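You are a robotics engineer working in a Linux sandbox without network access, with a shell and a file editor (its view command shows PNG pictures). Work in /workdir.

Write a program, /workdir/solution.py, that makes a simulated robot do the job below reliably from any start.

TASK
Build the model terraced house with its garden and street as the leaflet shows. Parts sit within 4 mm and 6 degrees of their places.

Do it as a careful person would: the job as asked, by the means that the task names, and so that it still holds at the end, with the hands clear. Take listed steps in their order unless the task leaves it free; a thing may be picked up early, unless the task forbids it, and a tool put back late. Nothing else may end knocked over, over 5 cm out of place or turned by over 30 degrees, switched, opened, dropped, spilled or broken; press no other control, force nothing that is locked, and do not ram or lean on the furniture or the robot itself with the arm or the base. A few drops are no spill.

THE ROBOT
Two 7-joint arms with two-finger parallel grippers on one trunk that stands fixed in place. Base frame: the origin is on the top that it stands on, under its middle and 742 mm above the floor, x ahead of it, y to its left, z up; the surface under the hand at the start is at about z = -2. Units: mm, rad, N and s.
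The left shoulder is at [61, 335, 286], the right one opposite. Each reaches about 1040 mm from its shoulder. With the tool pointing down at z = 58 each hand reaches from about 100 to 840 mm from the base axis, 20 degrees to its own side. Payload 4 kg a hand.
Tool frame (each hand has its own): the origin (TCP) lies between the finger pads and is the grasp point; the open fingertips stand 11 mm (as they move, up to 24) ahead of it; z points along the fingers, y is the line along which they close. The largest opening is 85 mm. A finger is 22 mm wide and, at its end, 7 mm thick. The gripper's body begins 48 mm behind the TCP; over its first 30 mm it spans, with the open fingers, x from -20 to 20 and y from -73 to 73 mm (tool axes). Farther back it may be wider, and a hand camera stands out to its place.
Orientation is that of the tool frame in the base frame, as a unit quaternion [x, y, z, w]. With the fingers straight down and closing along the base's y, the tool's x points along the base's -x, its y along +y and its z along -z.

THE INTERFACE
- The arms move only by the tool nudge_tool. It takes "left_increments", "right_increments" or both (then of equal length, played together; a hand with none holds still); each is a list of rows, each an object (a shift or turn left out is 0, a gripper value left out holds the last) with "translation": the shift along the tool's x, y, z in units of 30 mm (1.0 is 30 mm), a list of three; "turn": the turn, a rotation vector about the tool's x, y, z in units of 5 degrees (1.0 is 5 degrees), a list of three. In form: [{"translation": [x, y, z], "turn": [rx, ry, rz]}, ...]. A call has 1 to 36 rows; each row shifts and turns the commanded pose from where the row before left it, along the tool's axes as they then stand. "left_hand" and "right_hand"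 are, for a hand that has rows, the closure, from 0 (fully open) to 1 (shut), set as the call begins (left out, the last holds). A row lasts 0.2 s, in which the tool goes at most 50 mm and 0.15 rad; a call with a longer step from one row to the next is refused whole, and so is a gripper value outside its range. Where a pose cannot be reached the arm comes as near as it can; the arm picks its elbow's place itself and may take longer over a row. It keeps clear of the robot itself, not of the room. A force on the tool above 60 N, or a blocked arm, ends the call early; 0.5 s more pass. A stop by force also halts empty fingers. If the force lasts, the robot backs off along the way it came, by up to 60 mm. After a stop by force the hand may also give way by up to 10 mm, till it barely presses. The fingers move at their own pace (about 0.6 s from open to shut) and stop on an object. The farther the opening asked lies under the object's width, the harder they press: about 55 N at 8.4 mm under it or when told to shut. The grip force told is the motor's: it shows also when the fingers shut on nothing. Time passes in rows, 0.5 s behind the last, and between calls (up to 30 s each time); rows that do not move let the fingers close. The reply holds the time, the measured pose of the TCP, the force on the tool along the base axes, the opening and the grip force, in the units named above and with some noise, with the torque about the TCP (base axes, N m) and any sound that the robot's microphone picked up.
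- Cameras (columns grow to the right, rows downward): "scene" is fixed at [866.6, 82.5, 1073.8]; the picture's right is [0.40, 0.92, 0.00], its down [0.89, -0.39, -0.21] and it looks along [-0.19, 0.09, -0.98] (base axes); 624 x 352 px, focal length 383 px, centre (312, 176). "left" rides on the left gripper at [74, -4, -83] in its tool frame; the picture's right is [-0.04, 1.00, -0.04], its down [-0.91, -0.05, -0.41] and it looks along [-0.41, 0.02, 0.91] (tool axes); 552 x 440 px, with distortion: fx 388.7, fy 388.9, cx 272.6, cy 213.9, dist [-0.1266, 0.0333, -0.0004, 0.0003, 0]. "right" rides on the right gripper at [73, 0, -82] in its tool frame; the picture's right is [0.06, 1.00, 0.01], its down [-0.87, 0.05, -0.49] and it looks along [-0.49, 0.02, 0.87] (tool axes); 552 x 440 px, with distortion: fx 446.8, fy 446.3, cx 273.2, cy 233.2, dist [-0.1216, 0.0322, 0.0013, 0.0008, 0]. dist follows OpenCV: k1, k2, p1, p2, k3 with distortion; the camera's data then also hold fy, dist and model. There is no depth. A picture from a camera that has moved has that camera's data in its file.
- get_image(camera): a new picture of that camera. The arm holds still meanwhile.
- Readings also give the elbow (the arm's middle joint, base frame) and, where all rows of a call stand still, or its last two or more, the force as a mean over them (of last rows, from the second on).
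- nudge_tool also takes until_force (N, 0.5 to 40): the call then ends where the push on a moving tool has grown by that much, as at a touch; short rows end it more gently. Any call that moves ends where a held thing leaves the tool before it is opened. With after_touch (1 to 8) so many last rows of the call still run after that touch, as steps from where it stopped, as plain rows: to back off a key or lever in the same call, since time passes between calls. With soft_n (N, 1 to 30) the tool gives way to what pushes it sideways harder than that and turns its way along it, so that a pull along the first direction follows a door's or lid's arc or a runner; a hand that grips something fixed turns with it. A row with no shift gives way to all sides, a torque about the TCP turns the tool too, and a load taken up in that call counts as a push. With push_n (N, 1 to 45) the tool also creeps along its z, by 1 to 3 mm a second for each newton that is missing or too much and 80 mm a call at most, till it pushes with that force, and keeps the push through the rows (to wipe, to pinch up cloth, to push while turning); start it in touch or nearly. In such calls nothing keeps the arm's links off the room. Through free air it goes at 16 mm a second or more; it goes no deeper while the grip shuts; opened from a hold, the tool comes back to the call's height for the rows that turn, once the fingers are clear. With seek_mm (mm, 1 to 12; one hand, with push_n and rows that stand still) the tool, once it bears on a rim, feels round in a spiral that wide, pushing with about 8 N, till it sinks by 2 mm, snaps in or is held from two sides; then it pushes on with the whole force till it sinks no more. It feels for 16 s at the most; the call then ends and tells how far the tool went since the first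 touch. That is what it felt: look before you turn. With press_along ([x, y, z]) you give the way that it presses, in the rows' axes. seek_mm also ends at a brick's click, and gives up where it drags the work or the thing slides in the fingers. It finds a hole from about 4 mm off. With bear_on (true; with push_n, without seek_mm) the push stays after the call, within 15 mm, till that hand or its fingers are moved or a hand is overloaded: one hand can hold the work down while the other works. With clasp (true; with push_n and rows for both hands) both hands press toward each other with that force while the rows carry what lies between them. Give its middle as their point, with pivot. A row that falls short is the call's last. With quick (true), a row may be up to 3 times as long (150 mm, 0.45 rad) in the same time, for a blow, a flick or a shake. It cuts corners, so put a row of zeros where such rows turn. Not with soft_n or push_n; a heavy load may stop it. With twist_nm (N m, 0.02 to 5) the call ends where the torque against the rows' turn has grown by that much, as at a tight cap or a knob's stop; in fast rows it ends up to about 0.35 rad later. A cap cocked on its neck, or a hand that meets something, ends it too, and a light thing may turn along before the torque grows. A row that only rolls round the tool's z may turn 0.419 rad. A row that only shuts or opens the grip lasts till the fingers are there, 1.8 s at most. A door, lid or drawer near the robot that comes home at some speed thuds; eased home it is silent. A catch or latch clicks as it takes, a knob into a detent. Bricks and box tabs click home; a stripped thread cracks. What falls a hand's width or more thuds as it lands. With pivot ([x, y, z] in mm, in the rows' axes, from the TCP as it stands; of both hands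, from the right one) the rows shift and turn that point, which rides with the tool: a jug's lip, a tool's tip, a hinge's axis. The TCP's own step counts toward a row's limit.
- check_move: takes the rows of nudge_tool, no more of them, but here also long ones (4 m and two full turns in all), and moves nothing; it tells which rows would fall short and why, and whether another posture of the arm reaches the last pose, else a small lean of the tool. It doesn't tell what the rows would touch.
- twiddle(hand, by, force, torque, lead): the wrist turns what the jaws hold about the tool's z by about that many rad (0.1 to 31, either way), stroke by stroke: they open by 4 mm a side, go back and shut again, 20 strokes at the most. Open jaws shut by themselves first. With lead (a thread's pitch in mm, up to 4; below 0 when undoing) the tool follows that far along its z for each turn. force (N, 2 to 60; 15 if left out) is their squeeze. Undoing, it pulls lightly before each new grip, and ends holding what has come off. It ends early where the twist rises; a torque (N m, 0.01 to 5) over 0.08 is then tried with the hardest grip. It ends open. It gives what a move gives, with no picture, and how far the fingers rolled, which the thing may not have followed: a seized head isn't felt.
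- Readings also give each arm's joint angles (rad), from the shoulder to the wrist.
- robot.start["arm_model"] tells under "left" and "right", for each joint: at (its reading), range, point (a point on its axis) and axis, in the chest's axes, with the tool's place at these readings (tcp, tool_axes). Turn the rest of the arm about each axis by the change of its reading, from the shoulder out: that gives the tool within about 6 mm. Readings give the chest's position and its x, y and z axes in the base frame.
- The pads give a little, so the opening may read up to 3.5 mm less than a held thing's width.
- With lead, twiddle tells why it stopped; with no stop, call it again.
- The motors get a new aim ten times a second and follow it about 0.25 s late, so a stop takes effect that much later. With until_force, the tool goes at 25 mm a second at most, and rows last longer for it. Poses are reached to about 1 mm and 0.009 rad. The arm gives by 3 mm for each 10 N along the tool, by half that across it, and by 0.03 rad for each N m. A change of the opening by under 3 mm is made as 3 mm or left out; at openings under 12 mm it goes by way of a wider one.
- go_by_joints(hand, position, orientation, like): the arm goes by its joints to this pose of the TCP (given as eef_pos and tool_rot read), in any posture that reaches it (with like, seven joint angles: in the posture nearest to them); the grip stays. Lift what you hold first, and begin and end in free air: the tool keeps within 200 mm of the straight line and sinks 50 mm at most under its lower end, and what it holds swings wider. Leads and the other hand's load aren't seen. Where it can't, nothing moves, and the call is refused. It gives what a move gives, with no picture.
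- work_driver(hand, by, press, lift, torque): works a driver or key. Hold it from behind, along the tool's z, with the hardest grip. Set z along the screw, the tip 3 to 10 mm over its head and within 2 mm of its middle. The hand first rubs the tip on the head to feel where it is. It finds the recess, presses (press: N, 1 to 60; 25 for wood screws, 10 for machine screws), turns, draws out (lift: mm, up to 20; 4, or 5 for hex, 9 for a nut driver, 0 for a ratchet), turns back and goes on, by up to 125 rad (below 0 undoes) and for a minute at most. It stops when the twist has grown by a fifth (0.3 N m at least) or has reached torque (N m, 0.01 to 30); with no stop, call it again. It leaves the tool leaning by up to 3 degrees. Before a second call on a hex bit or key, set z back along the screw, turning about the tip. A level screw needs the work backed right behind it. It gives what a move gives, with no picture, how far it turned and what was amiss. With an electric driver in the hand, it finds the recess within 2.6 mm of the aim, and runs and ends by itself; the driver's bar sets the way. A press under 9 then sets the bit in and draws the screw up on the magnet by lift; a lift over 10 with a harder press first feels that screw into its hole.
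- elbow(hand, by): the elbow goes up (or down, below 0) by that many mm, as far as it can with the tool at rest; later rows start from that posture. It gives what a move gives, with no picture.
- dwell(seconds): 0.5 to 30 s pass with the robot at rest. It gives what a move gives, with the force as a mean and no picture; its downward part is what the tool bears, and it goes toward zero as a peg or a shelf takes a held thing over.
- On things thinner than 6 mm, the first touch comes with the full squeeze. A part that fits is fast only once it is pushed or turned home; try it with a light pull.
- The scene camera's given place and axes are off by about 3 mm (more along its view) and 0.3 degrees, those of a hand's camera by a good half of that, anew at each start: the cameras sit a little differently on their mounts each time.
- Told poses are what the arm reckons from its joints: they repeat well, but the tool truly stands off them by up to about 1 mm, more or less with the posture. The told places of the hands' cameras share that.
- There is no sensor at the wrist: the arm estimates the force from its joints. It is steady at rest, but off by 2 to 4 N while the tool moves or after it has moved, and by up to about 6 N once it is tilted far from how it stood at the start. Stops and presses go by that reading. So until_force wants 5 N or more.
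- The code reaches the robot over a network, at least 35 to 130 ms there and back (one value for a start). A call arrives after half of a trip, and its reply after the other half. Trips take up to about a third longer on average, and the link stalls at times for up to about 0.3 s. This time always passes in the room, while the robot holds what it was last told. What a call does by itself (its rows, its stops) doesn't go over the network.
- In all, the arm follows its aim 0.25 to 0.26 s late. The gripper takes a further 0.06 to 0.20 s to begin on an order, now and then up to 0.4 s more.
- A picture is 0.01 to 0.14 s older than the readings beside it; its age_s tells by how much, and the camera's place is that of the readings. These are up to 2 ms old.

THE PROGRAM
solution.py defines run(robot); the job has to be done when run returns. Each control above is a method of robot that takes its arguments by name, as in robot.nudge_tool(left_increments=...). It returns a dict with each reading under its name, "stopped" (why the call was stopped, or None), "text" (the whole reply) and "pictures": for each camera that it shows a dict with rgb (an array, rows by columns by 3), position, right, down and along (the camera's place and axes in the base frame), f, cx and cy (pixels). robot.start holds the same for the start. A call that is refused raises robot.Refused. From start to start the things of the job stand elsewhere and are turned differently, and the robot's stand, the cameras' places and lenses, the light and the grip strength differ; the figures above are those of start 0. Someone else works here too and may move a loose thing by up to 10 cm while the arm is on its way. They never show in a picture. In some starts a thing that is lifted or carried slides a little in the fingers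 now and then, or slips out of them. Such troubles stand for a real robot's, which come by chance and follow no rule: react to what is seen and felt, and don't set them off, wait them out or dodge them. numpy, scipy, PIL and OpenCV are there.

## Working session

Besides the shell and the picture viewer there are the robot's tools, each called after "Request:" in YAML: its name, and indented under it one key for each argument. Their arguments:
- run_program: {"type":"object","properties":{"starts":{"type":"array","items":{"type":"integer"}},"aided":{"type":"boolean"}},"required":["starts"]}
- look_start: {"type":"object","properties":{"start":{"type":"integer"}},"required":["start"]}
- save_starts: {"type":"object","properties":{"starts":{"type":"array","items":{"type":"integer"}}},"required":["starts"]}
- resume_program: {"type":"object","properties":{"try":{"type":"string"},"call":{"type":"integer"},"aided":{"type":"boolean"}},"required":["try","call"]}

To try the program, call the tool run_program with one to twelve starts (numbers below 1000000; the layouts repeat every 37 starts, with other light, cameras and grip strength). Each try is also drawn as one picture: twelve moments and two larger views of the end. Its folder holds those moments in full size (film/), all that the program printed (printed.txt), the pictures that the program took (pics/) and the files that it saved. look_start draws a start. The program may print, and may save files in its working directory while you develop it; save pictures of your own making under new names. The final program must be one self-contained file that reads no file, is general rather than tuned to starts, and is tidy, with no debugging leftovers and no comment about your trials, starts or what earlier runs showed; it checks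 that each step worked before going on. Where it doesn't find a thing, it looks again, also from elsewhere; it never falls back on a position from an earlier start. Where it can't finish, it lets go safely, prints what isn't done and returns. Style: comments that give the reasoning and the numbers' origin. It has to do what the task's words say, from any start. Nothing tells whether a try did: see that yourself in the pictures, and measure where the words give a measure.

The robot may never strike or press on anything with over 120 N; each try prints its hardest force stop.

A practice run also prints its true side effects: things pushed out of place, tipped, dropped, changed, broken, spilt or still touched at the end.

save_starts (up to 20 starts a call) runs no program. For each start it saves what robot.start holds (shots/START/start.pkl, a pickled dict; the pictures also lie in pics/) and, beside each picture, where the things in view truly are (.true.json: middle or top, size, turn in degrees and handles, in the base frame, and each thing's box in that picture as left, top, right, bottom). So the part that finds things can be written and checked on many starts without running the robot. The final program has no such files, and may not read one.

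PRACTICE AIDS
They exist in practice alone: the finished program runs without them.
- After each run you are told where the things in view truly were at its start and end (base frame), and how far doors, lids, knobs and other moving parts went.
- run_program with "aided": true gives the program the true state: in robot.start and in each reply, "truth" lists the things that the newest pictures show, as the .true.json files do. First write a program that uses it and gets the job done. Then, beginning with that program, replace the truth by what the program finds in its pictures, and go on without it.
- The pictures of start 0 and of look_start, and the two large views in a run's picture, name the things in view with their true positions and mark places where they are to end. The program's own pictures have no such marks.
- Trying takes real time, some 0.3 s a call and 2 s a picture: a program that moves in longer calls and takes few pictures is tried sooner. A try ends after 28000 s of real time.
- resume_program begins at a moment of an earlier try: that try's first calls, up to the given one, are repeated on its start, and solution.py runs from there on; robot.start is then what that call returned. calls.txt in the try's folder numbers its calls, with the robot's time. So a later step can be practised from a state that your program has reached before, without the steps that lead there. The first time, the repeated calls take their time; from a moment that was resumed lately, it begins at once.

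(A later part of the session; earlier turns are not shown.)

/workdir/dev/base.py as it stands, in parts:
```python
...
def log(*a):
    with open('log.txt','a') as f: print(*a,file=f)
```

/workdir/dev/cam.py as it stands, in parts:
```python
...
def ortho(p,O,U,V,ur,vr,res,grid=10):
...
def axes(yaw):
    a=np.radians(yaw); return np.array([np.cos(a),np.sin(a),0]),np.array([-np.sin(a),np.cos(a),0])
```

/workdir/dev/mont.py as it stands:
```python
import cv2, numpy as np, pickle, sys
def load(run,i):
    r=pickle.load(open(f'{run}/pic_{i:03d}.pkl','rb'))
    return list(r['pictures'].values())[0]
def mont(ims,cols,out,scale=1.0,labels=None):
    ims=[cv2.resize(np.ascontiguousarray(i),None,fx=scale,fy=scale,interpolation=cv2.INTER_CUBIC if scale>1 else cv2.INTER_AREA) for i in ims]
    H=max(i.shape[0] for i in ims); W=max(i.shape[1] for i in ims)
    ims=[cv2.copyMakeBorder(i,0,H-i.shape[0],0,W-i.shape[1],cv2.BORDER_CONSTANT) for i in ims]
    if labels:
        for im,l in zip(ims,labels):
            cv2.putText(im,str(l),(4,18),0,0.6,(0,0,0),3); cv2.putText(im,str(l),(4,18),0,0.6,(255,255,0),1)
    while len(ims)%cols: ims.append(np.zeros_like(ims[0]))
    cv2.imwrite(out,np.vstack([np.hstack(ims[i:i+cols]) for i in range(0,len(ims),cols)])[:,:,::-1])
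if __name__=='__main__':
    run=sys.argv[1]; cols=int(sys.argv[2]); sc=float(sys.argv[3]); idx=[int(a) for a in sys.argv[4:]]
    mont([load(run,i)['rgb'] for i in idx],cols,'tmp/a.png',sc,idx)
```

```bash
cd /workdir; for R in $(ls -d runs/* | tail -12); do echo $R $(grep -c "## .* shut" $R/log.txt); grep -B1 "MOVED\|LOST" $R/log.txt | cut -c1-220; done
```

```text
runs/007_start0 12
runs/007_start1 8
## front door wall above 48.0 w 14.9 0.1 F [0.2, 0.7, 0.7] None ([-3.5, 0.4, -84.3], 85.0, 6)
## MOVED front door wall [ 471. -132.   30.] [468.0, -132.0, 30.0]
--
## plain brick wall lift 111.9 w 0.0 34.0 F [0.3, 0.5, -0.8] stopped in row 3 (right hand): the held thing left the tool; the commanded pose is now the measured one ([-0.6, 3.1, -118.9], -97.0, 0)
## LOST time_s: 111.9
runs/007_start10 13
runs/007_start11 12
## bay window lift 196.3 w 0.0 69.4 F [1.2, -1.1, -1.7] None ([332.2, -56.0, -266.8], 122.0, 0)
## LOST time_s: 196.3
--
## bay roof lift 202.8 w 0.0 77.9 F [0.8, -2.0, -1.2] None ([340.7, 15.8, -278.9], 1.0, 0)
## LOST time_s: 202.8
--
## slate roof lift 209.1 w 0.0 76.6 F [0.6, -0.3, -1.5] None ([48.9, 1.4, -236.3], 130.0, 0)
## LOST time_s: 209.1
--
## chimney stack lift 215.7 w 0.0 75.3 F [0.4, -1.1, 0.5] None ([207.7, 137.6, -260.2], -22.0, 0)
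## LOST time_s: 215.7
runs/007_start2 12
## bay roof lift 230.4 w 0.0 45.2 F [-0.9, -0.6, -0.6] None ([0.1, 1.0, -101.2], 164.0, 0)
## LOST time_s: 230.4
runs/007_start3 12
runs/007_start4 11
## two window wall lift 99.5 w 0.0 50.6 F [-0.3, 0.9, -0.2] stopped in row 3 (right hand): the held thing left the tool; the commanded pose is now the measured one ([1.2, -1.1, -120.4], -94.0, 2)
## LOST time_s: 99.5
--
## bay roof lift 186.7 w 0.0 50.6 F [-0.6, -1.4, 1.0] None ([186.3, -36.5, -307.3], 165.0, 0)
## LOST time_s: 186.7
--
## slate roof lift 193.5 w 0.0 50.2 F [-1.2, -0.3, 1.6] None ([76.3, 21.3, -264.7], 145.0, 0)
## LOST time_s: 193.5
--
## chimney stack lift 200.6 w 0.0 50.1 F [-1.6, -0.8, 0.3] None ([181.2, 77.6, -282.9], -15.0, 0)
## LOST time_s: 200.6
runs/007_start5 9
## bay roof lift 148.8 w 0.0 41.0 F [-0.1, 1.3, 0.0] None ([260.1, -63.2, -246.9], -175.0, 0)
## LOST time_s: 148.8
--
## slate roof lift 160.8 w 0.0 41.1 F [0.8, 0.0, -0.4] stopped in row 2 (left hand): the held thing left the tool; the commanded pose is now the measured one ([2.5, 0.5, -116.6], 109.0, 0)
## LOST time_s: 160.8
runs/007_start6 10
## bay window lift 150.9 w 0.0 36.6 F [-1.3, 0.8, 0.1] None ([101.1, -114.1, -255.9], -5.0, 0)
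## LOST time_s: 150.9
--
## slate roof lift 157.3 w 0.0 36.8 F [-1.1, -0.6, 1.5] None ([-45.0, -28.1, -231.0], 177.0, 0)
## LOST time_s: 157.3
--
## chimney stack lift 163.6 w 0.0 37.0 F [-1.4, 0.5, 0.7] None ([140.7, 46.8, -255.8], -107.0, 0)
## LOST time_s: 163.6
--
## chimney pot lift 170.2 w 0.0 36.8 F [-2.0, 0.0, 0.1] None ([175.5, -85.0, -252.3], -161.0, 0)
## LOST time_s: 170.2
runs/007_start7 10
## two window wall lift 84.2 w 0.0 50.8 F [-0.9, 0.0, 0.6] stopped in row 2 (right hand): the held thing left the tool; the commanded pose is now the measured one ([19.8, 11.1, -134.0], -76.0, 82)
## LOST time_s: 84.2
--
## chimney stack above 238.2 w 30.8 0.0 F [0.7, 2.3, -0.1] None ([1.9, -24.1, -63.7], -17.0, 0)
## MOVED chimney stack [567. 414.   9.] [568.0, 390.0, 9.0]
runs/007_start8 11
## plain brick wall above 164.8 w 14.7 0.0 F [0.2, 0.1, 1.5] None ([108.2, 6.6, -84.1], -81.0, 0)
## MOVED plain brick wall [ 465. -261.   36.] [573.0, -254.0, 36.0]
--
## bay roof lift 195.1 w 0.0 69.6 F [2.2, 1.4, 1.4] None ([113.5, 11.3, -282.4], 41.0, 0)
## LOST time_s: 195.1
--
## chimney pot above 269.8 w 24.8 0.1 F [1.6, 1.8, -0.7] None ([61.0, -15.7, -65.2], 70.0, 0)
## MOVED chimney pot [561. 278.  14.] [621.0, 262.0, 14.0]
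runs/007_start9 12
```

```bash
cd /workdir
for s in 1 6 7; do echo == $s; grep "## .*wall \(above\|down\|shut\|lift\|put\)\|stopped in\|STOP" runs/007_start$s/log.txt | sed 's/stopped in row \(.\) (right hand): the/STOP\1/; s/; the commanded.*tool got//; s/; the commanded.*measured one//; s/ on the tool changed by as much as was asked//;s/None //;s/## //;s/ brick wall//;s/ wall//' | cut -c1-130; done
```

```text
== 1
yard above 30.9 w 14.9 0.0 F [0.5, 0.4, 0.9] ([0.3, 0.0, -84.4], -104.0, 0)
yard down 33.0 w 14.9 0.0 F [-0.1, 1.0, 0.2] ([0.3, -0.3, -39.1], -104.0, 0)
yard shut 34.2 w 3.6 37.4 F [0.0, 1.0, 0.3] ([0.3, -0.3, -39.1], -104.0, 1)
yard lift 35.3 w 3.6 37.3 F [1.0, -0.2, -0.5] ([0.1, 0.6, -39.4], -104.0, 0)
yard put 42.2 w 3.6 37.4 F [0.4, 0.3, 0.7] ([-0.3, 0.2, -39.2], -104.0, 0)
front door above 48.0 w 14.9 0.1 F [0.2, 0.7, 0.7] ([-3.5, 0.4, -84.3], 85.0, 6)
two window above 51.8 w 14.9 0.1 F [1.4, -1.0, 0.0] ([-0.5, 1.0, -84.1], -92.0, 0)
two window down 54.0 w 14.9 0.0 F [-0.3, -1.2, 0.6] ([-0.2, -0.1, -38.7], -92.0, 0)
two window shut 55.0 w 3.6 37.7 F [-0.2, -1.3, 0.9] ([-0.1, -0.1, -38.8], -92.0, 0)
two window lift 56.3 w 3.6 37.6 F [0.8, -0.2, 1.0] ([-0.5, -0.4, -38.8], -92.0, 0)
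two window put 63.3 w 3.6 37.3 F [-0.5, 0.8, -1.4] ([-0.3, 0.2, -39.5], -92.0, 0)
two window above 69.5 w 14.9 0.1 F [0.8, -1.0, 0.0] ([-0.1, 0.4, -84.8], 73.0, 0)
two window down 71.7 w 14.9 0.0 F [-1.4, -0.1, 0.3] ([0.4, 0.0, -38.6], 73.0, 0)
two window shut 72.9 w 3.6 37.7 F [-1.3, -0.1, 0.2] ([-0.5, -0.2, -38.4], 73.0, 0)
two window lift 74.1 w 3.6 37.1 F [0.1, 0.6, 0.6] ([-0.4, -0.4, -38.9], 73.0, 0)
two window put 80.8 w 3.6 37.5 F [-0.5, -0.3, -0.5] ([0.0, -0.6, -38.8], 73.0, 0)
plain above 87.0 w 14.9 0.0 F [0.0, 0.6, 0.7] ([0.1, -0.1, -84.2], 90.0, 0)
plain down 89.2 w 14.9 0.0 F [0.6, 0.2, 1.6] ([0.5, -0.5, -38.1], 90.0, 0)
plain shut 90.4 w 3.6 37.4 F [0.8, 0.1, 1.6] ([-0.5, -0.4, -38.1], 90.0, 0)
plain lift 91.7 w 3.6 37.3 F [-0.2, -0.2, -0.9] ([0.2, -1.4, -38.0], 90.0, 0)
plain put 98.6 w 3.6 37.9 F [-0.6, -0.1, 7.0] ([-0.1, -0.9, -42.8], 90.0, 0)
plain above 107.4 w 14.9 0.0 F [-0.1, -0.2, 0.0] ([-0.7, 0.6, -83.5], -97.0, 0)
plain down 109.5 w 14.9 0.0 F [1.7, -0.4, 1.1] ([0.2, 0.3, -38.9], -97.0, 0)
plain shut 110.7 w 3.6 37.5 F [1.7, -0.4, 1.1] ([0.1, 0.4, -38.8], -97.0, 0)
plain lift 111.9 w 0.0 34.0 F [0.3, 0.5, -0.8] STOP3 held thing left the tool ([-0.6, 3.1, -118.9], -97.0, 0)
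STOP3 held thing left the tool
== 6
yard above 30.7 w 14.8 0.0 F [-1.8, -1.1, 0.0] ([0.0, -0.1, -86.1], 88.0, 0)
yard down 33.1 w 14.8 0.1 F [-1.1, -0.6, 0.6] ([-0.1, -0.5, -41.4], 88.0, 0)
yard shut 34.1 w 4.0 41.9 F [-2.5, -0.4, 0.6] ([0.0, -0.5, -41.3], 88.0, 0)
yard lift 35.2 w 4.0 41.6 F [-0.9, -1.1, 0.0] ([-0.3, -0.7, -40.6], 88.0, 1)
yard put 42.0 w 4.0 41.7 F [-0.7, -1.6, 1.5] ([0.5, -1.2, -40.9], 88.0, 0)
front door above 47.4 w 14.8 0.0 F [-2.4, -1.2, 0.6] ([0.4, -0.2, -86.3], -91.0, 0)
front door down 49.5 w 14.8 0.0 F [0.0, -2.3, 0.4] ([0.6, 0.1, -40.6], -91.0, 0)
front door shut 50.5 w 4.0 41.9 F [-0.1, -0.8, -0.4] ([0.5, -0.6, -41.7], -91.0, 1)
front door lift 51.6 w 4.0 41.7 F [-2.6, 0.1, -1.2] ([0.4, 0.2, -41.7], -91.0, 1)
front door put 58.6 w 4.0 41.7 F [0.7, 0.6, 2.6] ([0.5, 0.0, -42.2], -91.0, 0)
two window above 64.2 w 14.8 0.1 F [-2.1, -0.6, -0.4] ([-0.6, 0.8, -85.7], 88.0, 0)
two window down 66.4 w 14.8 0.0 F [-1.4, -0.5, -0.2] ([0.7, 0.4, -40.7], 88.0, 0)
two window shut 67.5 w 4.0 41.8 F [-0.8, -0.5, -0.7] ([0.0, -0.4, -40.9], 88.0, 1)
two window lift 69.0 w 4.0 41.7 F [-1.7, -0.3, 0.0] ([-0.4, -1.0, -40.9], 88.0, 0)
two window put 76.0 w 4.0 41.7 F [-0.8, -0.7, -0.3] STOP1 force ([0.4, -0.7, -40.8], 88.0, 0)
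two window above 81.9 w 14.8 0.1 F [-1.4, -0.1, 0.1] ([0.3, -0.1, -85.9], -86.0, 0)
two window down 84.1 w 14.8 0.1 F [-2.4, -0.7, 1.0] ([0.8, 0.4, -41.1], -86.0, 0)
two window shut 85.1 w 4.0 41.9 F [-1.2, -0.7, 0.9] ([-0.1, 0.4, -41.1], -86.0, 0)
two window lift 86.0 w 4.0 41.5 F [-1.6, 0.3, 0.7] ([0.3, 0.5, -40.6], -86.0, 0)
two window put 93.7 w 4.0 41.5 F [-0.8, -0.7, 3.6] ([0.3, 0.8, -41.0], -86.0, 0)
plain above 104.9 w 14.8 0.1 F [-0.6, 0.7, 0.6] ([0.3, -0.3, -85.9], -75.0, 0)
plain down 107.0 w 14.8 0.0 F [-1.7, -0.7, 1.7] ([-0.5, 0.0, -41.3], -75.0, 0)
plain shut 108.0 w 4.0 41.6 F [-1.4, -0.6, 1.7] ([-0.4, 0.0, -40.9], -75.0, 0)
plain lift 109.1 w 4.0 41.5 F [0.4, -1.7, 0.6] ([0.4, -0.2, -41.3], -75.0, 0)
plain put 116.0 w 4.0 42.4 F [-1.2, -2.4, 1.7] ([-0.3, 0.4, -41.0], -75.0, 0)
plain above 127.7 w 14.8 0.1 F [-0.8, 0.5, 0.0] ([0.6, 0.6, -85.8], -94.0, 0)
plain down 129.8 w 14.8 0.0 F [-0.9, -2.7, 0.2] ([-0.5, -0.3, -40.9], -94.0, 0)
plain shut 131.0 w 4.0 41.8 F [-1.4, -1.4, 0.8] ([-0.2, -0.3, -40.9], -94.0, 0)
plain lift 132.3 w 4.0 41.9 F [-2.0, -1.5, 0.6] ([-0.1, 0.0, -40.9], -94.0, 0)
plain put 140.6 w 4.0 41.6 F [-4.0, -0.7, 0.7] ([-0.3, 0.2, -40.5], -94.0, 0)
== 7
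yard above 42.3 w 15.1 0.0 F [0.3, 0.1, 0.6] ([0.4, -1.6, -83.7], 91.0, 0)
yard down 44.4 w 15.1 0.1 F [2.0, -1.0, 1.1] ([0.2, 0.4, -38.9], 91.0, 0)
yard shut 45.6 w 3.5 58.2 F [2.2, -1.0, 1.0] ([0.2, 0.5, -38.9], 91.0, 0)
yard lift 46.9 w 3.5 57.9 F [1.0, 0.6, -2.1] ([0.5, 0.4, -38.7], 91.0, 0)
yard put 54.2 w 3.5 58.1 F [0.7, -0.5, 1.3] STOP1 force ([-0.6, -0.3, -42.2], 91.0, 0)
front door above 60.6 w 14.9 0.1 F [0.6, -0.8, 0.0] ([-0.1, 1.2, -82.9], 95.0, 0)
front door down 62.8 w 14.9 0.0 F [1.1, 0.3, 1.3] ([0.9, 0.7, -38.5], 95.0, 0)
front door shut 64.0 w 3.5 57.9 F [0.4, 0.8, 2.2] ([0.2, -1.1, -39.6], 95.0, 0)
front door lift 64.9 w 3.5 58.3 F [0.9, 1.3, -1.3] ([0.3, -1.6, -39.3], 95.0, 0)
front door put 72.9 w 3.5 58.4 F [0.8, 0.2, 3.7] ([-0.3, -1.7, -39.3], 95.0, 0)
two window above 79.5 w 14.9 0.0 F [-0.9, -1.1, -0.5] ([-0.2, 0.1, -84.5], -76.0, 0)
two window down 81.7 w 14.9 0.1 F [0.8, -0.5, 2.2] ([0.9, 0.1, -38.4], -76.0, 0)
two window shut 82.7 w 3.5 58.7 F [0.4, 0.2, 0.8] ([0.6, 0.3, -39.5], -76.0, 0)
two window lift 84.2 w 0.0 50.8 F [-0.9, 0.0, 0.6] STOP2 held thing left the tool ([19.8, 11.1, -134.0], -76.0, 82)
STOP2 held thing left the tool
two window above 88.4 w 14.9 0.0 F [-0.4, 0.5, 0.2] ([-0.8, -0.7, -84.9], -83.0, 0)
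two window down 90.5 w 14.9 0.1 F [0.6, -0.4, 0.0] ([0.3, 0.2, -39.8], -83.0, 0)
two window shut 91.6 w 3.5 58.5 F [0.7, -0.3, 0.0] ([0.2, 0.2, -39.7], -83.0, 0)
two window lift 92.7 w 3.5 57.8 F [0.0, -0.5, -1.7] ([-0.1, -0.1, -39.6], -83.0, 0)
two window put 100.4 w 3.5 58.2 F [-0.4, -1.2, 0.3] STOP1 force ([-0.5, -0.2, -45.6], -83.0, 1)
plain above 108.3 w 14.9 0.1 F [0.4, -0.3, -0.1] ([-0.2, 0.5, -84.6], -89.0, 0)
plain down 110.6 w 14.9 0.0 F [0.4, -0.5, 1.3] ([0.0, 0.7, -38.3], -89.0, 0)
plain shut 111.8 w 3.5 58.6 F [1.1, -0.5, -0.6] ([0.2, 0.6, -39.1], -89.0, 0)
plain lift 113.5 w 3.5 58.1 F [0.6, -0.9, -1.5] ([-0.2, 0.6, -38.3], -89.0, 0)
plain put 121.7 w 3.5 58.0 F [0.3, -0.1, -0.2] ([-0.1, 0.3, -38.4], -89.0, 0)
plain above 131.5 w 14.9 0.0 F [0.6, 0.0, 2.0] ([0.0, -0.3, -83.6], -93.0, 0)
plain down 133.8 w 14.9 0.1 F [0.6, -0.2, 1.8] ([0.0, -0.2, -39.3], -93.0, 0)
plain shut 134.9 w 3.5 58.2 F [0.6, -0.2, 2.0] ([0.0, -0.3, -39.4], -93.0, 0)
plain lift 136.7 w 3.5 58.1 F [0.4, -0.4, -0.1] ([0.0, -0.2, -39.2], -93.0, 0)
plain put 144.0 w 3.5 58.0 F [-0.7, 0.2, 2.9] ([0.2, -1.3, -38.5], -93.0, 0)
plain above 152.6 w 14.9 0.1 F [-1.1, -0.5, -1.2] ([-0.5, -0.5, -84.0], 89.0, 0)
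plain down 154.8 w 14.9 0.1 F [0.8, -0.5, 0.2] ([0.4, -0.2, -39.0], 89.0, 0)
plain shut 155.9 w 3.5 58.1 F [0.7, -0.4, 0.1] ([0.2, -0.2, -38.9], 89.0, 0)
plain lift 157.8 w 3.5 58.1 F [0.9, 0.2, -1.2] ([0.4, -0.1, -38.3], 89.0, 0)
plain put 165.9 w 3.5 58.3 F [-0.1, -0.5, 1.2] ([-0.1, -0.4, -38.1], 89.0, 0)
plain above 173.6 w 14.9 0.1 F [0.3, -1.3, 0.9] ([0.1, 0.6, -83.6], 89.0, 0)
plain down 175.9 w 14.9 0.1 F [1.2, -0.2, 1.1] ([0.3, 0.7, -38.7], 89.0, 0)
plain shut 177.1 w 3.5 58.2 F [1.1, 0.1, 1.2] ([0.4, 0.3, -38.8], 89.0, 0)
plain lift 178.4 w 3.5 58.2 F [-1.0, -1.3, -1.5] ([0.2, 0.2, -38.8], 89.0, 0)
plain put 186.6 w 3.5 58.7 F [-0.1, -0.8, 1.6] STOP1 force ([-0.4, 0.0, -46.2], 89.0, 0)
```

```bash
cd /workdir; cd dev; python3 -c "
from mont import *
import glob
ims=[];L=[]
for s,(x,y) in ((1,(165,70)),(9,(130,85)),(3,(70,150))):
    for f in sorted(glob.glob(f'../runs/007_start{s}/film/*.png'))[1:9]:
        im=cv2.imread(f)[:,:,::-1]; k=im.shape[1]/624
        w=130 if s!=3 else 190
        ims.append(cv2.resize(im[int(y*k):int((y+w)*k),int(x*k):int((x+w)*k)],(240,240),interpolation=cv2.INTER_CUBIC)); L.append(f.split('/')[-1][3:-4])
print(im.shape)
mont(ims,8,'../tmp/a.png',1,L)
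"; cd ..; for s in 0 1 2 3 4 5 6 7 8 9 10 11; do python3 - <<EOF
import re
cur=None;out=[]
for l in open('runs/007_start$s/log.txt'):
    m=re.match(r'## (.*) (shut|lift|hi|carry|back|low|low2|put) ([\d.]+) w ([\d.]+) ([\d.]+) .*\(\[(.*)\], (.*), (.*)\)',l)
    if not m: continue
    v=[float(a) for a in m[6].split(',')]
    if m[2]=='shut': last=v; continue
    d=[round(a-b,1) for a,b in zip(v,last)]
    if max(map(abs,d))>2 and abs(v[2])<200: out.append(f'{m[1]} {m[2]} t{m[3]} w{m[4]} {d} tilt{m[8]}')
    last=v
print($s,out)
EOF
done; grep "## bay roof" runs/007_start2/log.txt; grep -A3 "## bay roof above" runs/007_start4/log.txt | cut -c1-200
```

```text
(400, 640, 3)
0 []
1 ['plain brick wall back t95.3 w3.6 [0.0, -0.3, -5.0] tilt0', 'plain brick wall lift t111.9 w0.0 [-0.7, 2.7, -80.1] tilt0']
2 ['front door wall carry t67.0 w3.7 [0.1, 0.5, -4.4] tilt0', 'plain brick wall back t184.1 w3.7 [-0.6, -0.1, -5.7] tilt0', 'bay roof lift t230.4 w0.0 [-0.3, -1.0, -78.2] tilt0']
3 []
4 ['front door wall back t63.4 w3.6 [0.2, -0.4, -4.0] tilt0', 'two window wall lift t99.5 w0.0 [0.8, -0.9, -81.4] tilt2']
5 ['slate roof lift t160.8 w0.0 [2.4, 0.3, -80.4] tilt0']
6 []
7 ['yard wall low2 t52.6 w3.5 [-0.3, -0.2, -3.7] tilt0', 'two window wall lift t84.2 w0.0 [19.2, 10.8, -94.5] tilt82', 'two window wall low t97.9 w3.5 [-0.2, -0.8, -6.2] tilt0', 'plain brick wall low t184.2 w3.5 [-0.5, -0.3, -6.8] tilt1']
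8 ['two window wall lift t79.8 w3.5 [1.2, -0.3, -4.8] tilt0']
9 ['two window wall low2 t114.0 w4.1 [0.1, 0.5, -5.2] tilt0']
10 []
11 []
## bay roof above 221.3 w 36.7 0.1 F [1.3, 0.1, -0.2] None ([0.4, 0.2, -67.2], 164.0, 0)
## bay roof down 223.8 w 36.7 0.0 F [0.3, -0.1, 1.7] None ([-0.4, 0.7, -22.3], 164.0, 0)
## bay roof shut 229.4 w 28.6 55.8 F [-1.7, -2.5, 2.2] None ([0.4, 2.0, -23.0], 164.0, 1)
## bay roof lift 230.4 w 0.0 45.2 F [-0.9, -0.6, -0.6] None ([0.1, 1.0, -101.2], 164.0, 0)
## bay roof above 183.0 w 34.9 0.1 F [-0.3, -0.5, -0.5] None ([186.6, -39.0, -310.9], 165.0, 0)
left to [610. 356.  48.] err [-186.5   38.2  267.5] [ -1.23  -1.34 139.97] t 183.8 q [2.185, -1.117, 0.942, 1.707, 0.993, 2.051, 3.061] F [-1.2, -1.3, 0.3] []
left to [610. 356.  28.] err [-186.6   37.4  286.4] [ -1.87  -1.7  139.44] t 184.6 q [2.183, -1.119, 0.939, 1.717, 0.997, 2.046, 3.063] F [-1.1, -1.3, 0.5] []
## bay roof down 184.6 w 34.9 0.1 F [-1.1, -1.3, 0.5] None ([186.6, -37.4, -308.4], 165.0, 0)
```

View /workdir/tmp/a.png

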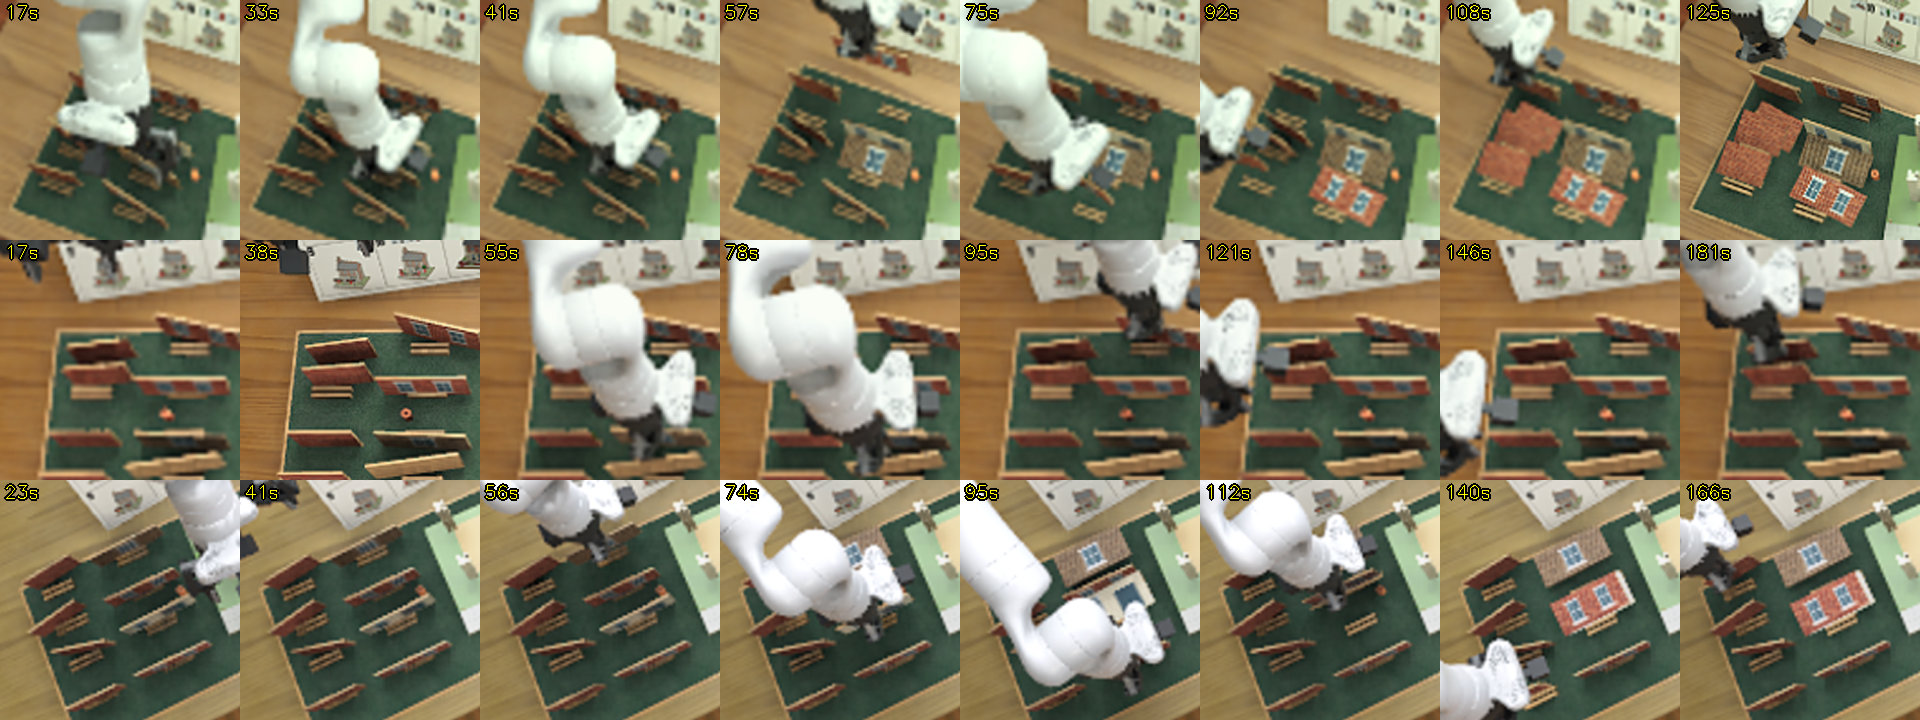

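```bash
cd /workdir
grep "^left" runs/007_start4/log.txt | sed -n '8,13p' | cut -c1-150; cd dev; python3 -c "
from mont import *
mont([load(f'../runs/007_start{s}',0)['rgb'][::-1,::-1][:330] for s in range(12)],4,'../tmp/a.png',0.9,list(range(12)))
"
```

```text
left to [594.  589.1 238.5] err [-170.1 -192.5   80.6] [-22.9    9.64 124.18] t 28.6 q [2.175, -1.103, 0.951, 1.696, 0.988, 2.046, 3.063] F [-0.7, -0.
left to [400. 575. 260.] err [  22.9 -178.3   58.9] [ -0.99  -1.41 125.99] t 29.6 q [2.171, -1.103, 0.949, 1.7, 0.984, 2.044, 3.061] F [-0.4, -0.2, -0
left_eef_pos: [422.9, 396.6, 319.0]
left_tool_rot: [0.454, 0.891, 0.01, 0.007]
left_ft_force: [-0.4, -0.1, -1.0]
left_moment: [0.05, 0.06, 0.1]
```

View /workdir/tmp/a.png

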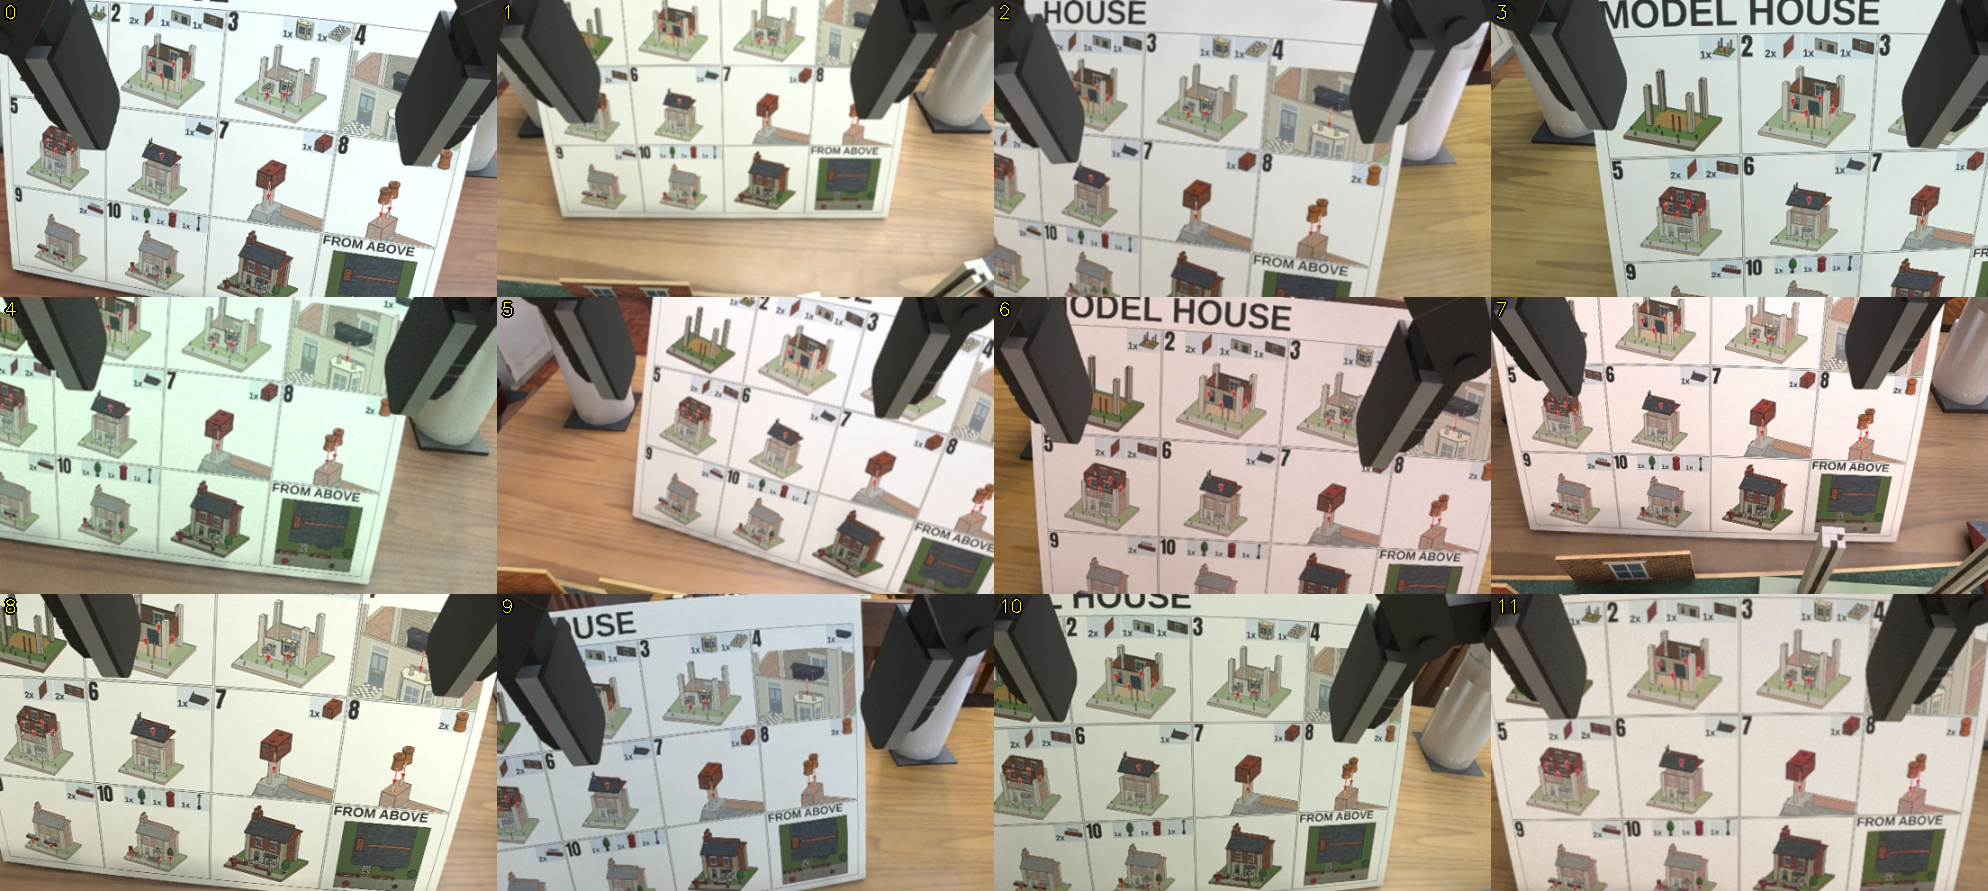

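```bash
cd /workdir; grep "^left to" runs/007_start4/log.txt | sed -n '1,2p' | cut -c1-150; python3 -c "
import pickle
for s in range(12):
    d=pickle.load(open(f'shots/{s}/start.pkl','rb')); print(s,d['left_eef_pos'],d['left_joint angles'],d['right_eef_pos'],d['right_joint angles'][6],[round(d['pictures'][h]['f']) for h in ('left','right','scene')])
"; cd dev; python3 -c "
from mont import *
mont([load('../runs/007_start0',i)['rgb'] for i in (14,16,18,20)]+[load('../runs/005_start0',i)['rgb'] for i in (19,22)],3,'../tmp/a.png',1.0)
"
```

```text
left to [424.7 454.1 315.6] err [  1.  -53.2   9.6] [ 0.   -0.33 38.56] t 2.2 q [2.164, -1.089, 0.969, 1.656, 0.974, 2.047, 3.06] F [0.5, -1.3, -0.3] 
left to [420. 575. 290.] err [   5.  -174.1   35.4] [ -0.28  -0.43 128.2 ] t 3.0 q [2.164, -1.089, 0.967, 1.66, 0.972, 2.049, 3.063] F [0.5, -1.1, -0.
0 [496.6, 427.9, 323.8] [0.159, 0.353, 0.562, 1.415, -0.187, 1.428, -2.74] [375.0, -27.9, 324.9] 2.354 [389, 447, 383]
1 [419.3, 346.6, 320.6] [2.018, -0.632, 1.4, 1.705, 0.621, 1.56, 2.477] [374.2, -40.8, 340.8] 2.367 [446, 377, 346]
2 [473.8, 427.2, 272.9] [0.269, 0.349, 0.696, 1.618, -0.232, 1.26, -2.674] [374.8, 31.5, 325.2] 2.293 [442, 440, 432]
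3 [467.2, 392.9, 292.8] [0.358, 0.297, 0.689, 1.613, -0.195, 1.3, -2.779] [449.8, -95.7, 276.3] 2.421 [461, 434, 484]
4 [429.4, 333.2, 341.2] [2.157, -0.778, 1.258, 1.62, 0.747, 1.754, 2.295] [376.2, 6.8, 298.1] 2.328 [360, 465, 369]
5 [475.0, 264.2, 256.1] [-0.583, 0.574, -1.176, 1.625, 0.546, 1.312, 2.459] [440.4, -132.1, 313.7] 2.431 [391, 391, 432]
6 [482.8, 248.5, 293.6] [-0.557, 0.613, -1.285, 1.504, 0.588, 1.463, 2.402] [443.3, -122.2, 281.5] 2.447 [360, 438, 386]
7 [486.2, 396.1, 326.9] [0.571, 0.421, 1.107, 1.473, -0.375, 1.478, -2.606] [368.9, -72.1, 336.5] 2.389 [401, 416, 440]
8 [476.8, 260.6, 315.2] [-0.531, 0.469, -1.08, 1.48, 0.414, 1.44, 2.583] [453.9, -70.5, 269.0] 2.395 [420, 453, 397]
9 [499.6, 378.5, 276.9] [0.672, 0.586, 1.306, 1.56, -0.569, 1.433, -2.47] [376.0, 13.4, 270.9] 2.318 [465, 401, 404]
10 [499.5, 407.8, 266.2] [0.375, 0.433, 0.822, 1.566, -0.326, 1.286, -2.648] [373.6, -48.6, 307.2] 2.358 [401, 411, 444]
11 [463.8, 282.9, 307.7] [-0.717, 0.749, -1.611, 1.545, 0.749, 1.618, 2.279] [446.1, -108.8, 318.7] 2.445 [397, 461, 418]
```

View /workdir/tmp/a.png

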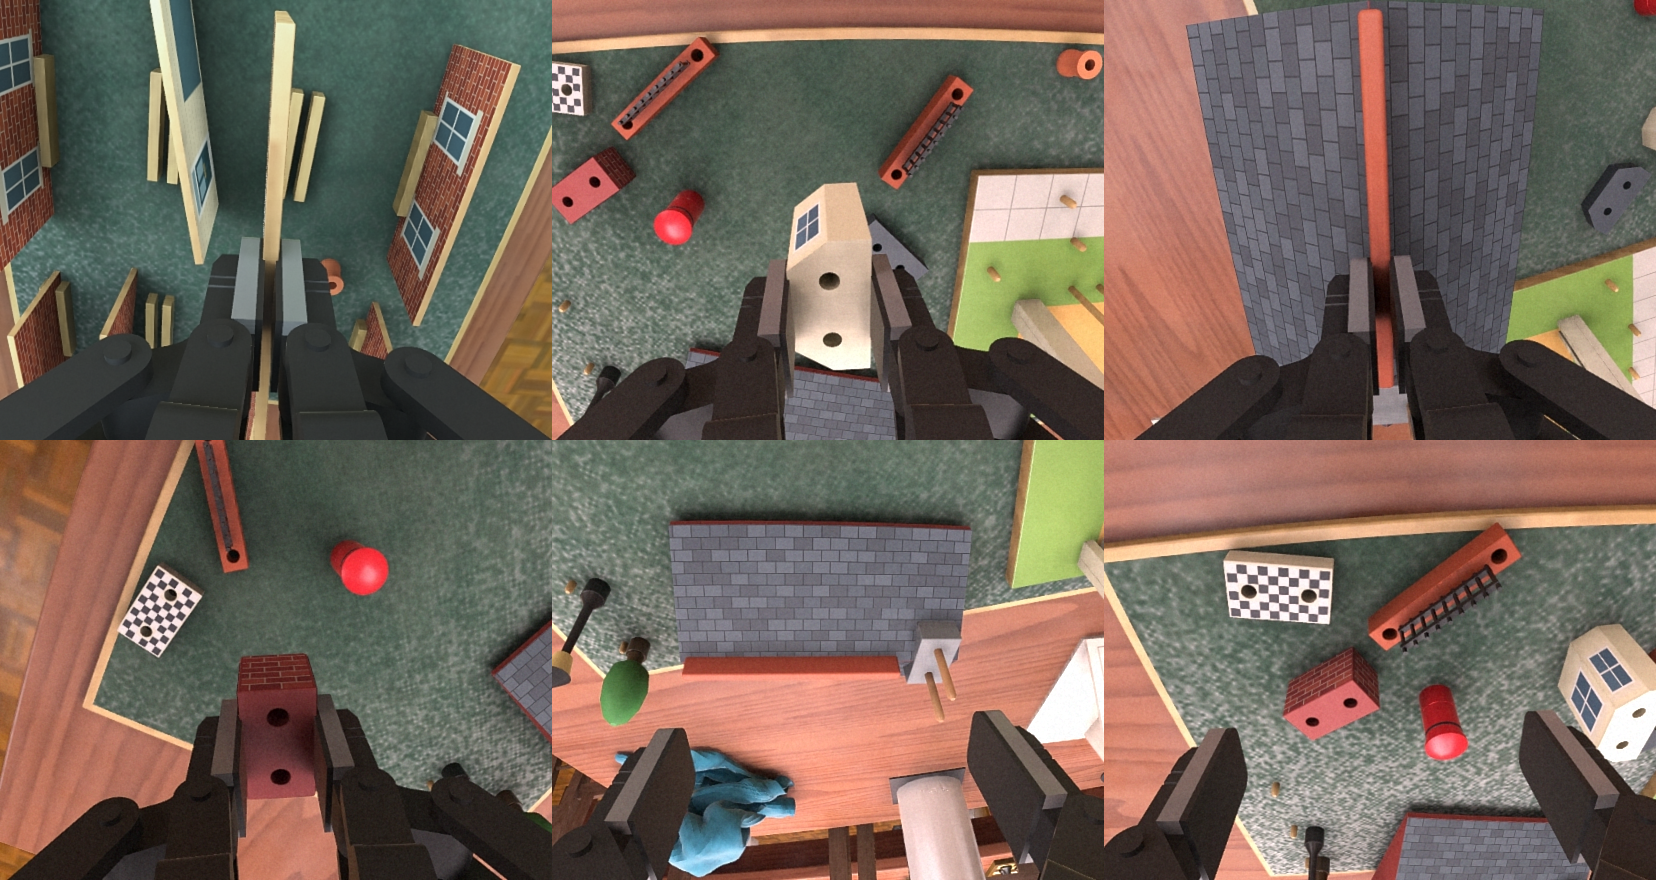

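```bash
cd /workdir; python3 -c "
import json, numpy as np
from scipy.optimize import linprog
D={}
for i in range(12):
    for t in json.load(open(f'shots/{i}/pics/000_scene.true.json'))['things']:
        for k in range(3): D.setdefault((t['name'],k),{})[i]=t['size'][k]
keys=list(D); n=12+len(keys); A=[];b=[]
for j,k in enumerate(keys):
    for i,v in D[k].items():
        r=np.zeros(n); r[i]=1; r[12+j]=1
        A+= [r,-r]; b+=[np.log(v+.501),-np.log(v-.501)]
Ae=np.zeros((1,n)); Ae[0,12]=1
for j in range(n):
    c=np.zeros(n); c[j]=1
    r=[linprog(s*c,A,b,Ae,[np.log(240)],bounds=(None,None)) for s in (1,-1)]
    print(j if j<12 else keys[j-12],[round(float(np.exp(x.x[j])),3 if j<12 else 1) if x.success else None for x in r],end='; ')
"; cd dev; python3 -c "
from cam import *
run='../runs/005_start0'
ims=[]
for i,c,yaw,z in ((24,(652,384),-177,52),(24,(600,341),-134,17),(25,(651,515),-149,30),(25,(706,531),171,16),(24,(678,326),147,18)):
    ims.append(ortho(load(run,i),[*c,z],*axes(yaw),(-40,40),(-30,30),6))
ims.append(ortho(load(run,20),[678,326,6],axes(147)[0],[0,0,1],(-40,40),(-15,45),6))
U,V=axes(76)
ims.append(ortho(load(run,19),[443,411,6],U,[0,0,1],(-100,100),(-30,120),2.4))
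ims.append(ortho(load(run,15),[443,411,60],U,V,(-100,100),(-75,75),2.4))
mont(ims,4,'../tmp/a.png')
"
```

```text
0 [0.99, 0.994]; 1 [0.935, 0.939]; 2 [0.944, 0.946]; 3 [0.961, 0.965]; 4 [0.94, 0.941]; 5 [0.995, 0.998]; 6 [0.987, 0.99]; 7 [0.926, 0.927]; 8 [0.942, 0.944]; 9 [0.974, 0.977]; 10 [0.961, 0.965]; 11 [0.977, 0.98]; ('model house plot', 0) [240.0, 240.0]; ('model house plot', 1) [219.9, 220.5]; ('model house plot', 2) [142.9, 143.2]; ('yard wall', 0) [132.6, 133.1]; ('yard wall', 1) [3.8, 4.5]; ('yard wall', 2) [64.9, 65.2]; ('front door wall', 0) [132.6, 133.1]; ('front door wall', 1) [3.8, 4.5]; ('front door wall', 2) [64.9, 65.2]; ('two window wall', 0) [132.6, 133.1]; ('two window wall', 1) [3.8, 4.5]; ('two window wall', 2) [64.9, 65.2]; ('plain brick wall', 0) [92.7, 92.9]; ('plain brick wall', 1) [3.8, 4.5]; ('plain brick wall', 2) [64.9, 65.2]; ('bay window', 0) [47.8, 48.1]; ('bay window', 1) [24.0, 24.1]; ('bay window', 2) [46.0, 46.1]; ('bay roof', 0) [51.8, 52.2]; ('bay roof', 1) [26.0, 26.1]; ('bay roof', 2) [10.9, 11.1]; ('slate roof', 0) [165.8, 166.3]; ('slate roof', 1) [131.9, 132.3]; ('slate roof', 2) [86.8, 87.4]; ('chimney stack', 0) [21.9, 22.1]; ('chimney stack', 1) [39.9, 40.1]; ('chimney stack', 2) [24.0, 24.1]; ('chimney pot', 0) [14.3, 14.4]; ('chimney pot', 1) [14.3, 14.4]; ('chimney pot', 2) [18.9, 19.3]; ('tiled path', 0) [26.0, 26.1]; ('tiled path', 1) [42.0, 42.2]; ('tiled path', 2) [9.8, 10.1]; ('garden railing', 0) [66.9, 68.2]; ('garden railing', 1) [11.6, 12.6]; ('garden railing', 2) [30.7, 31.8]; 
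```

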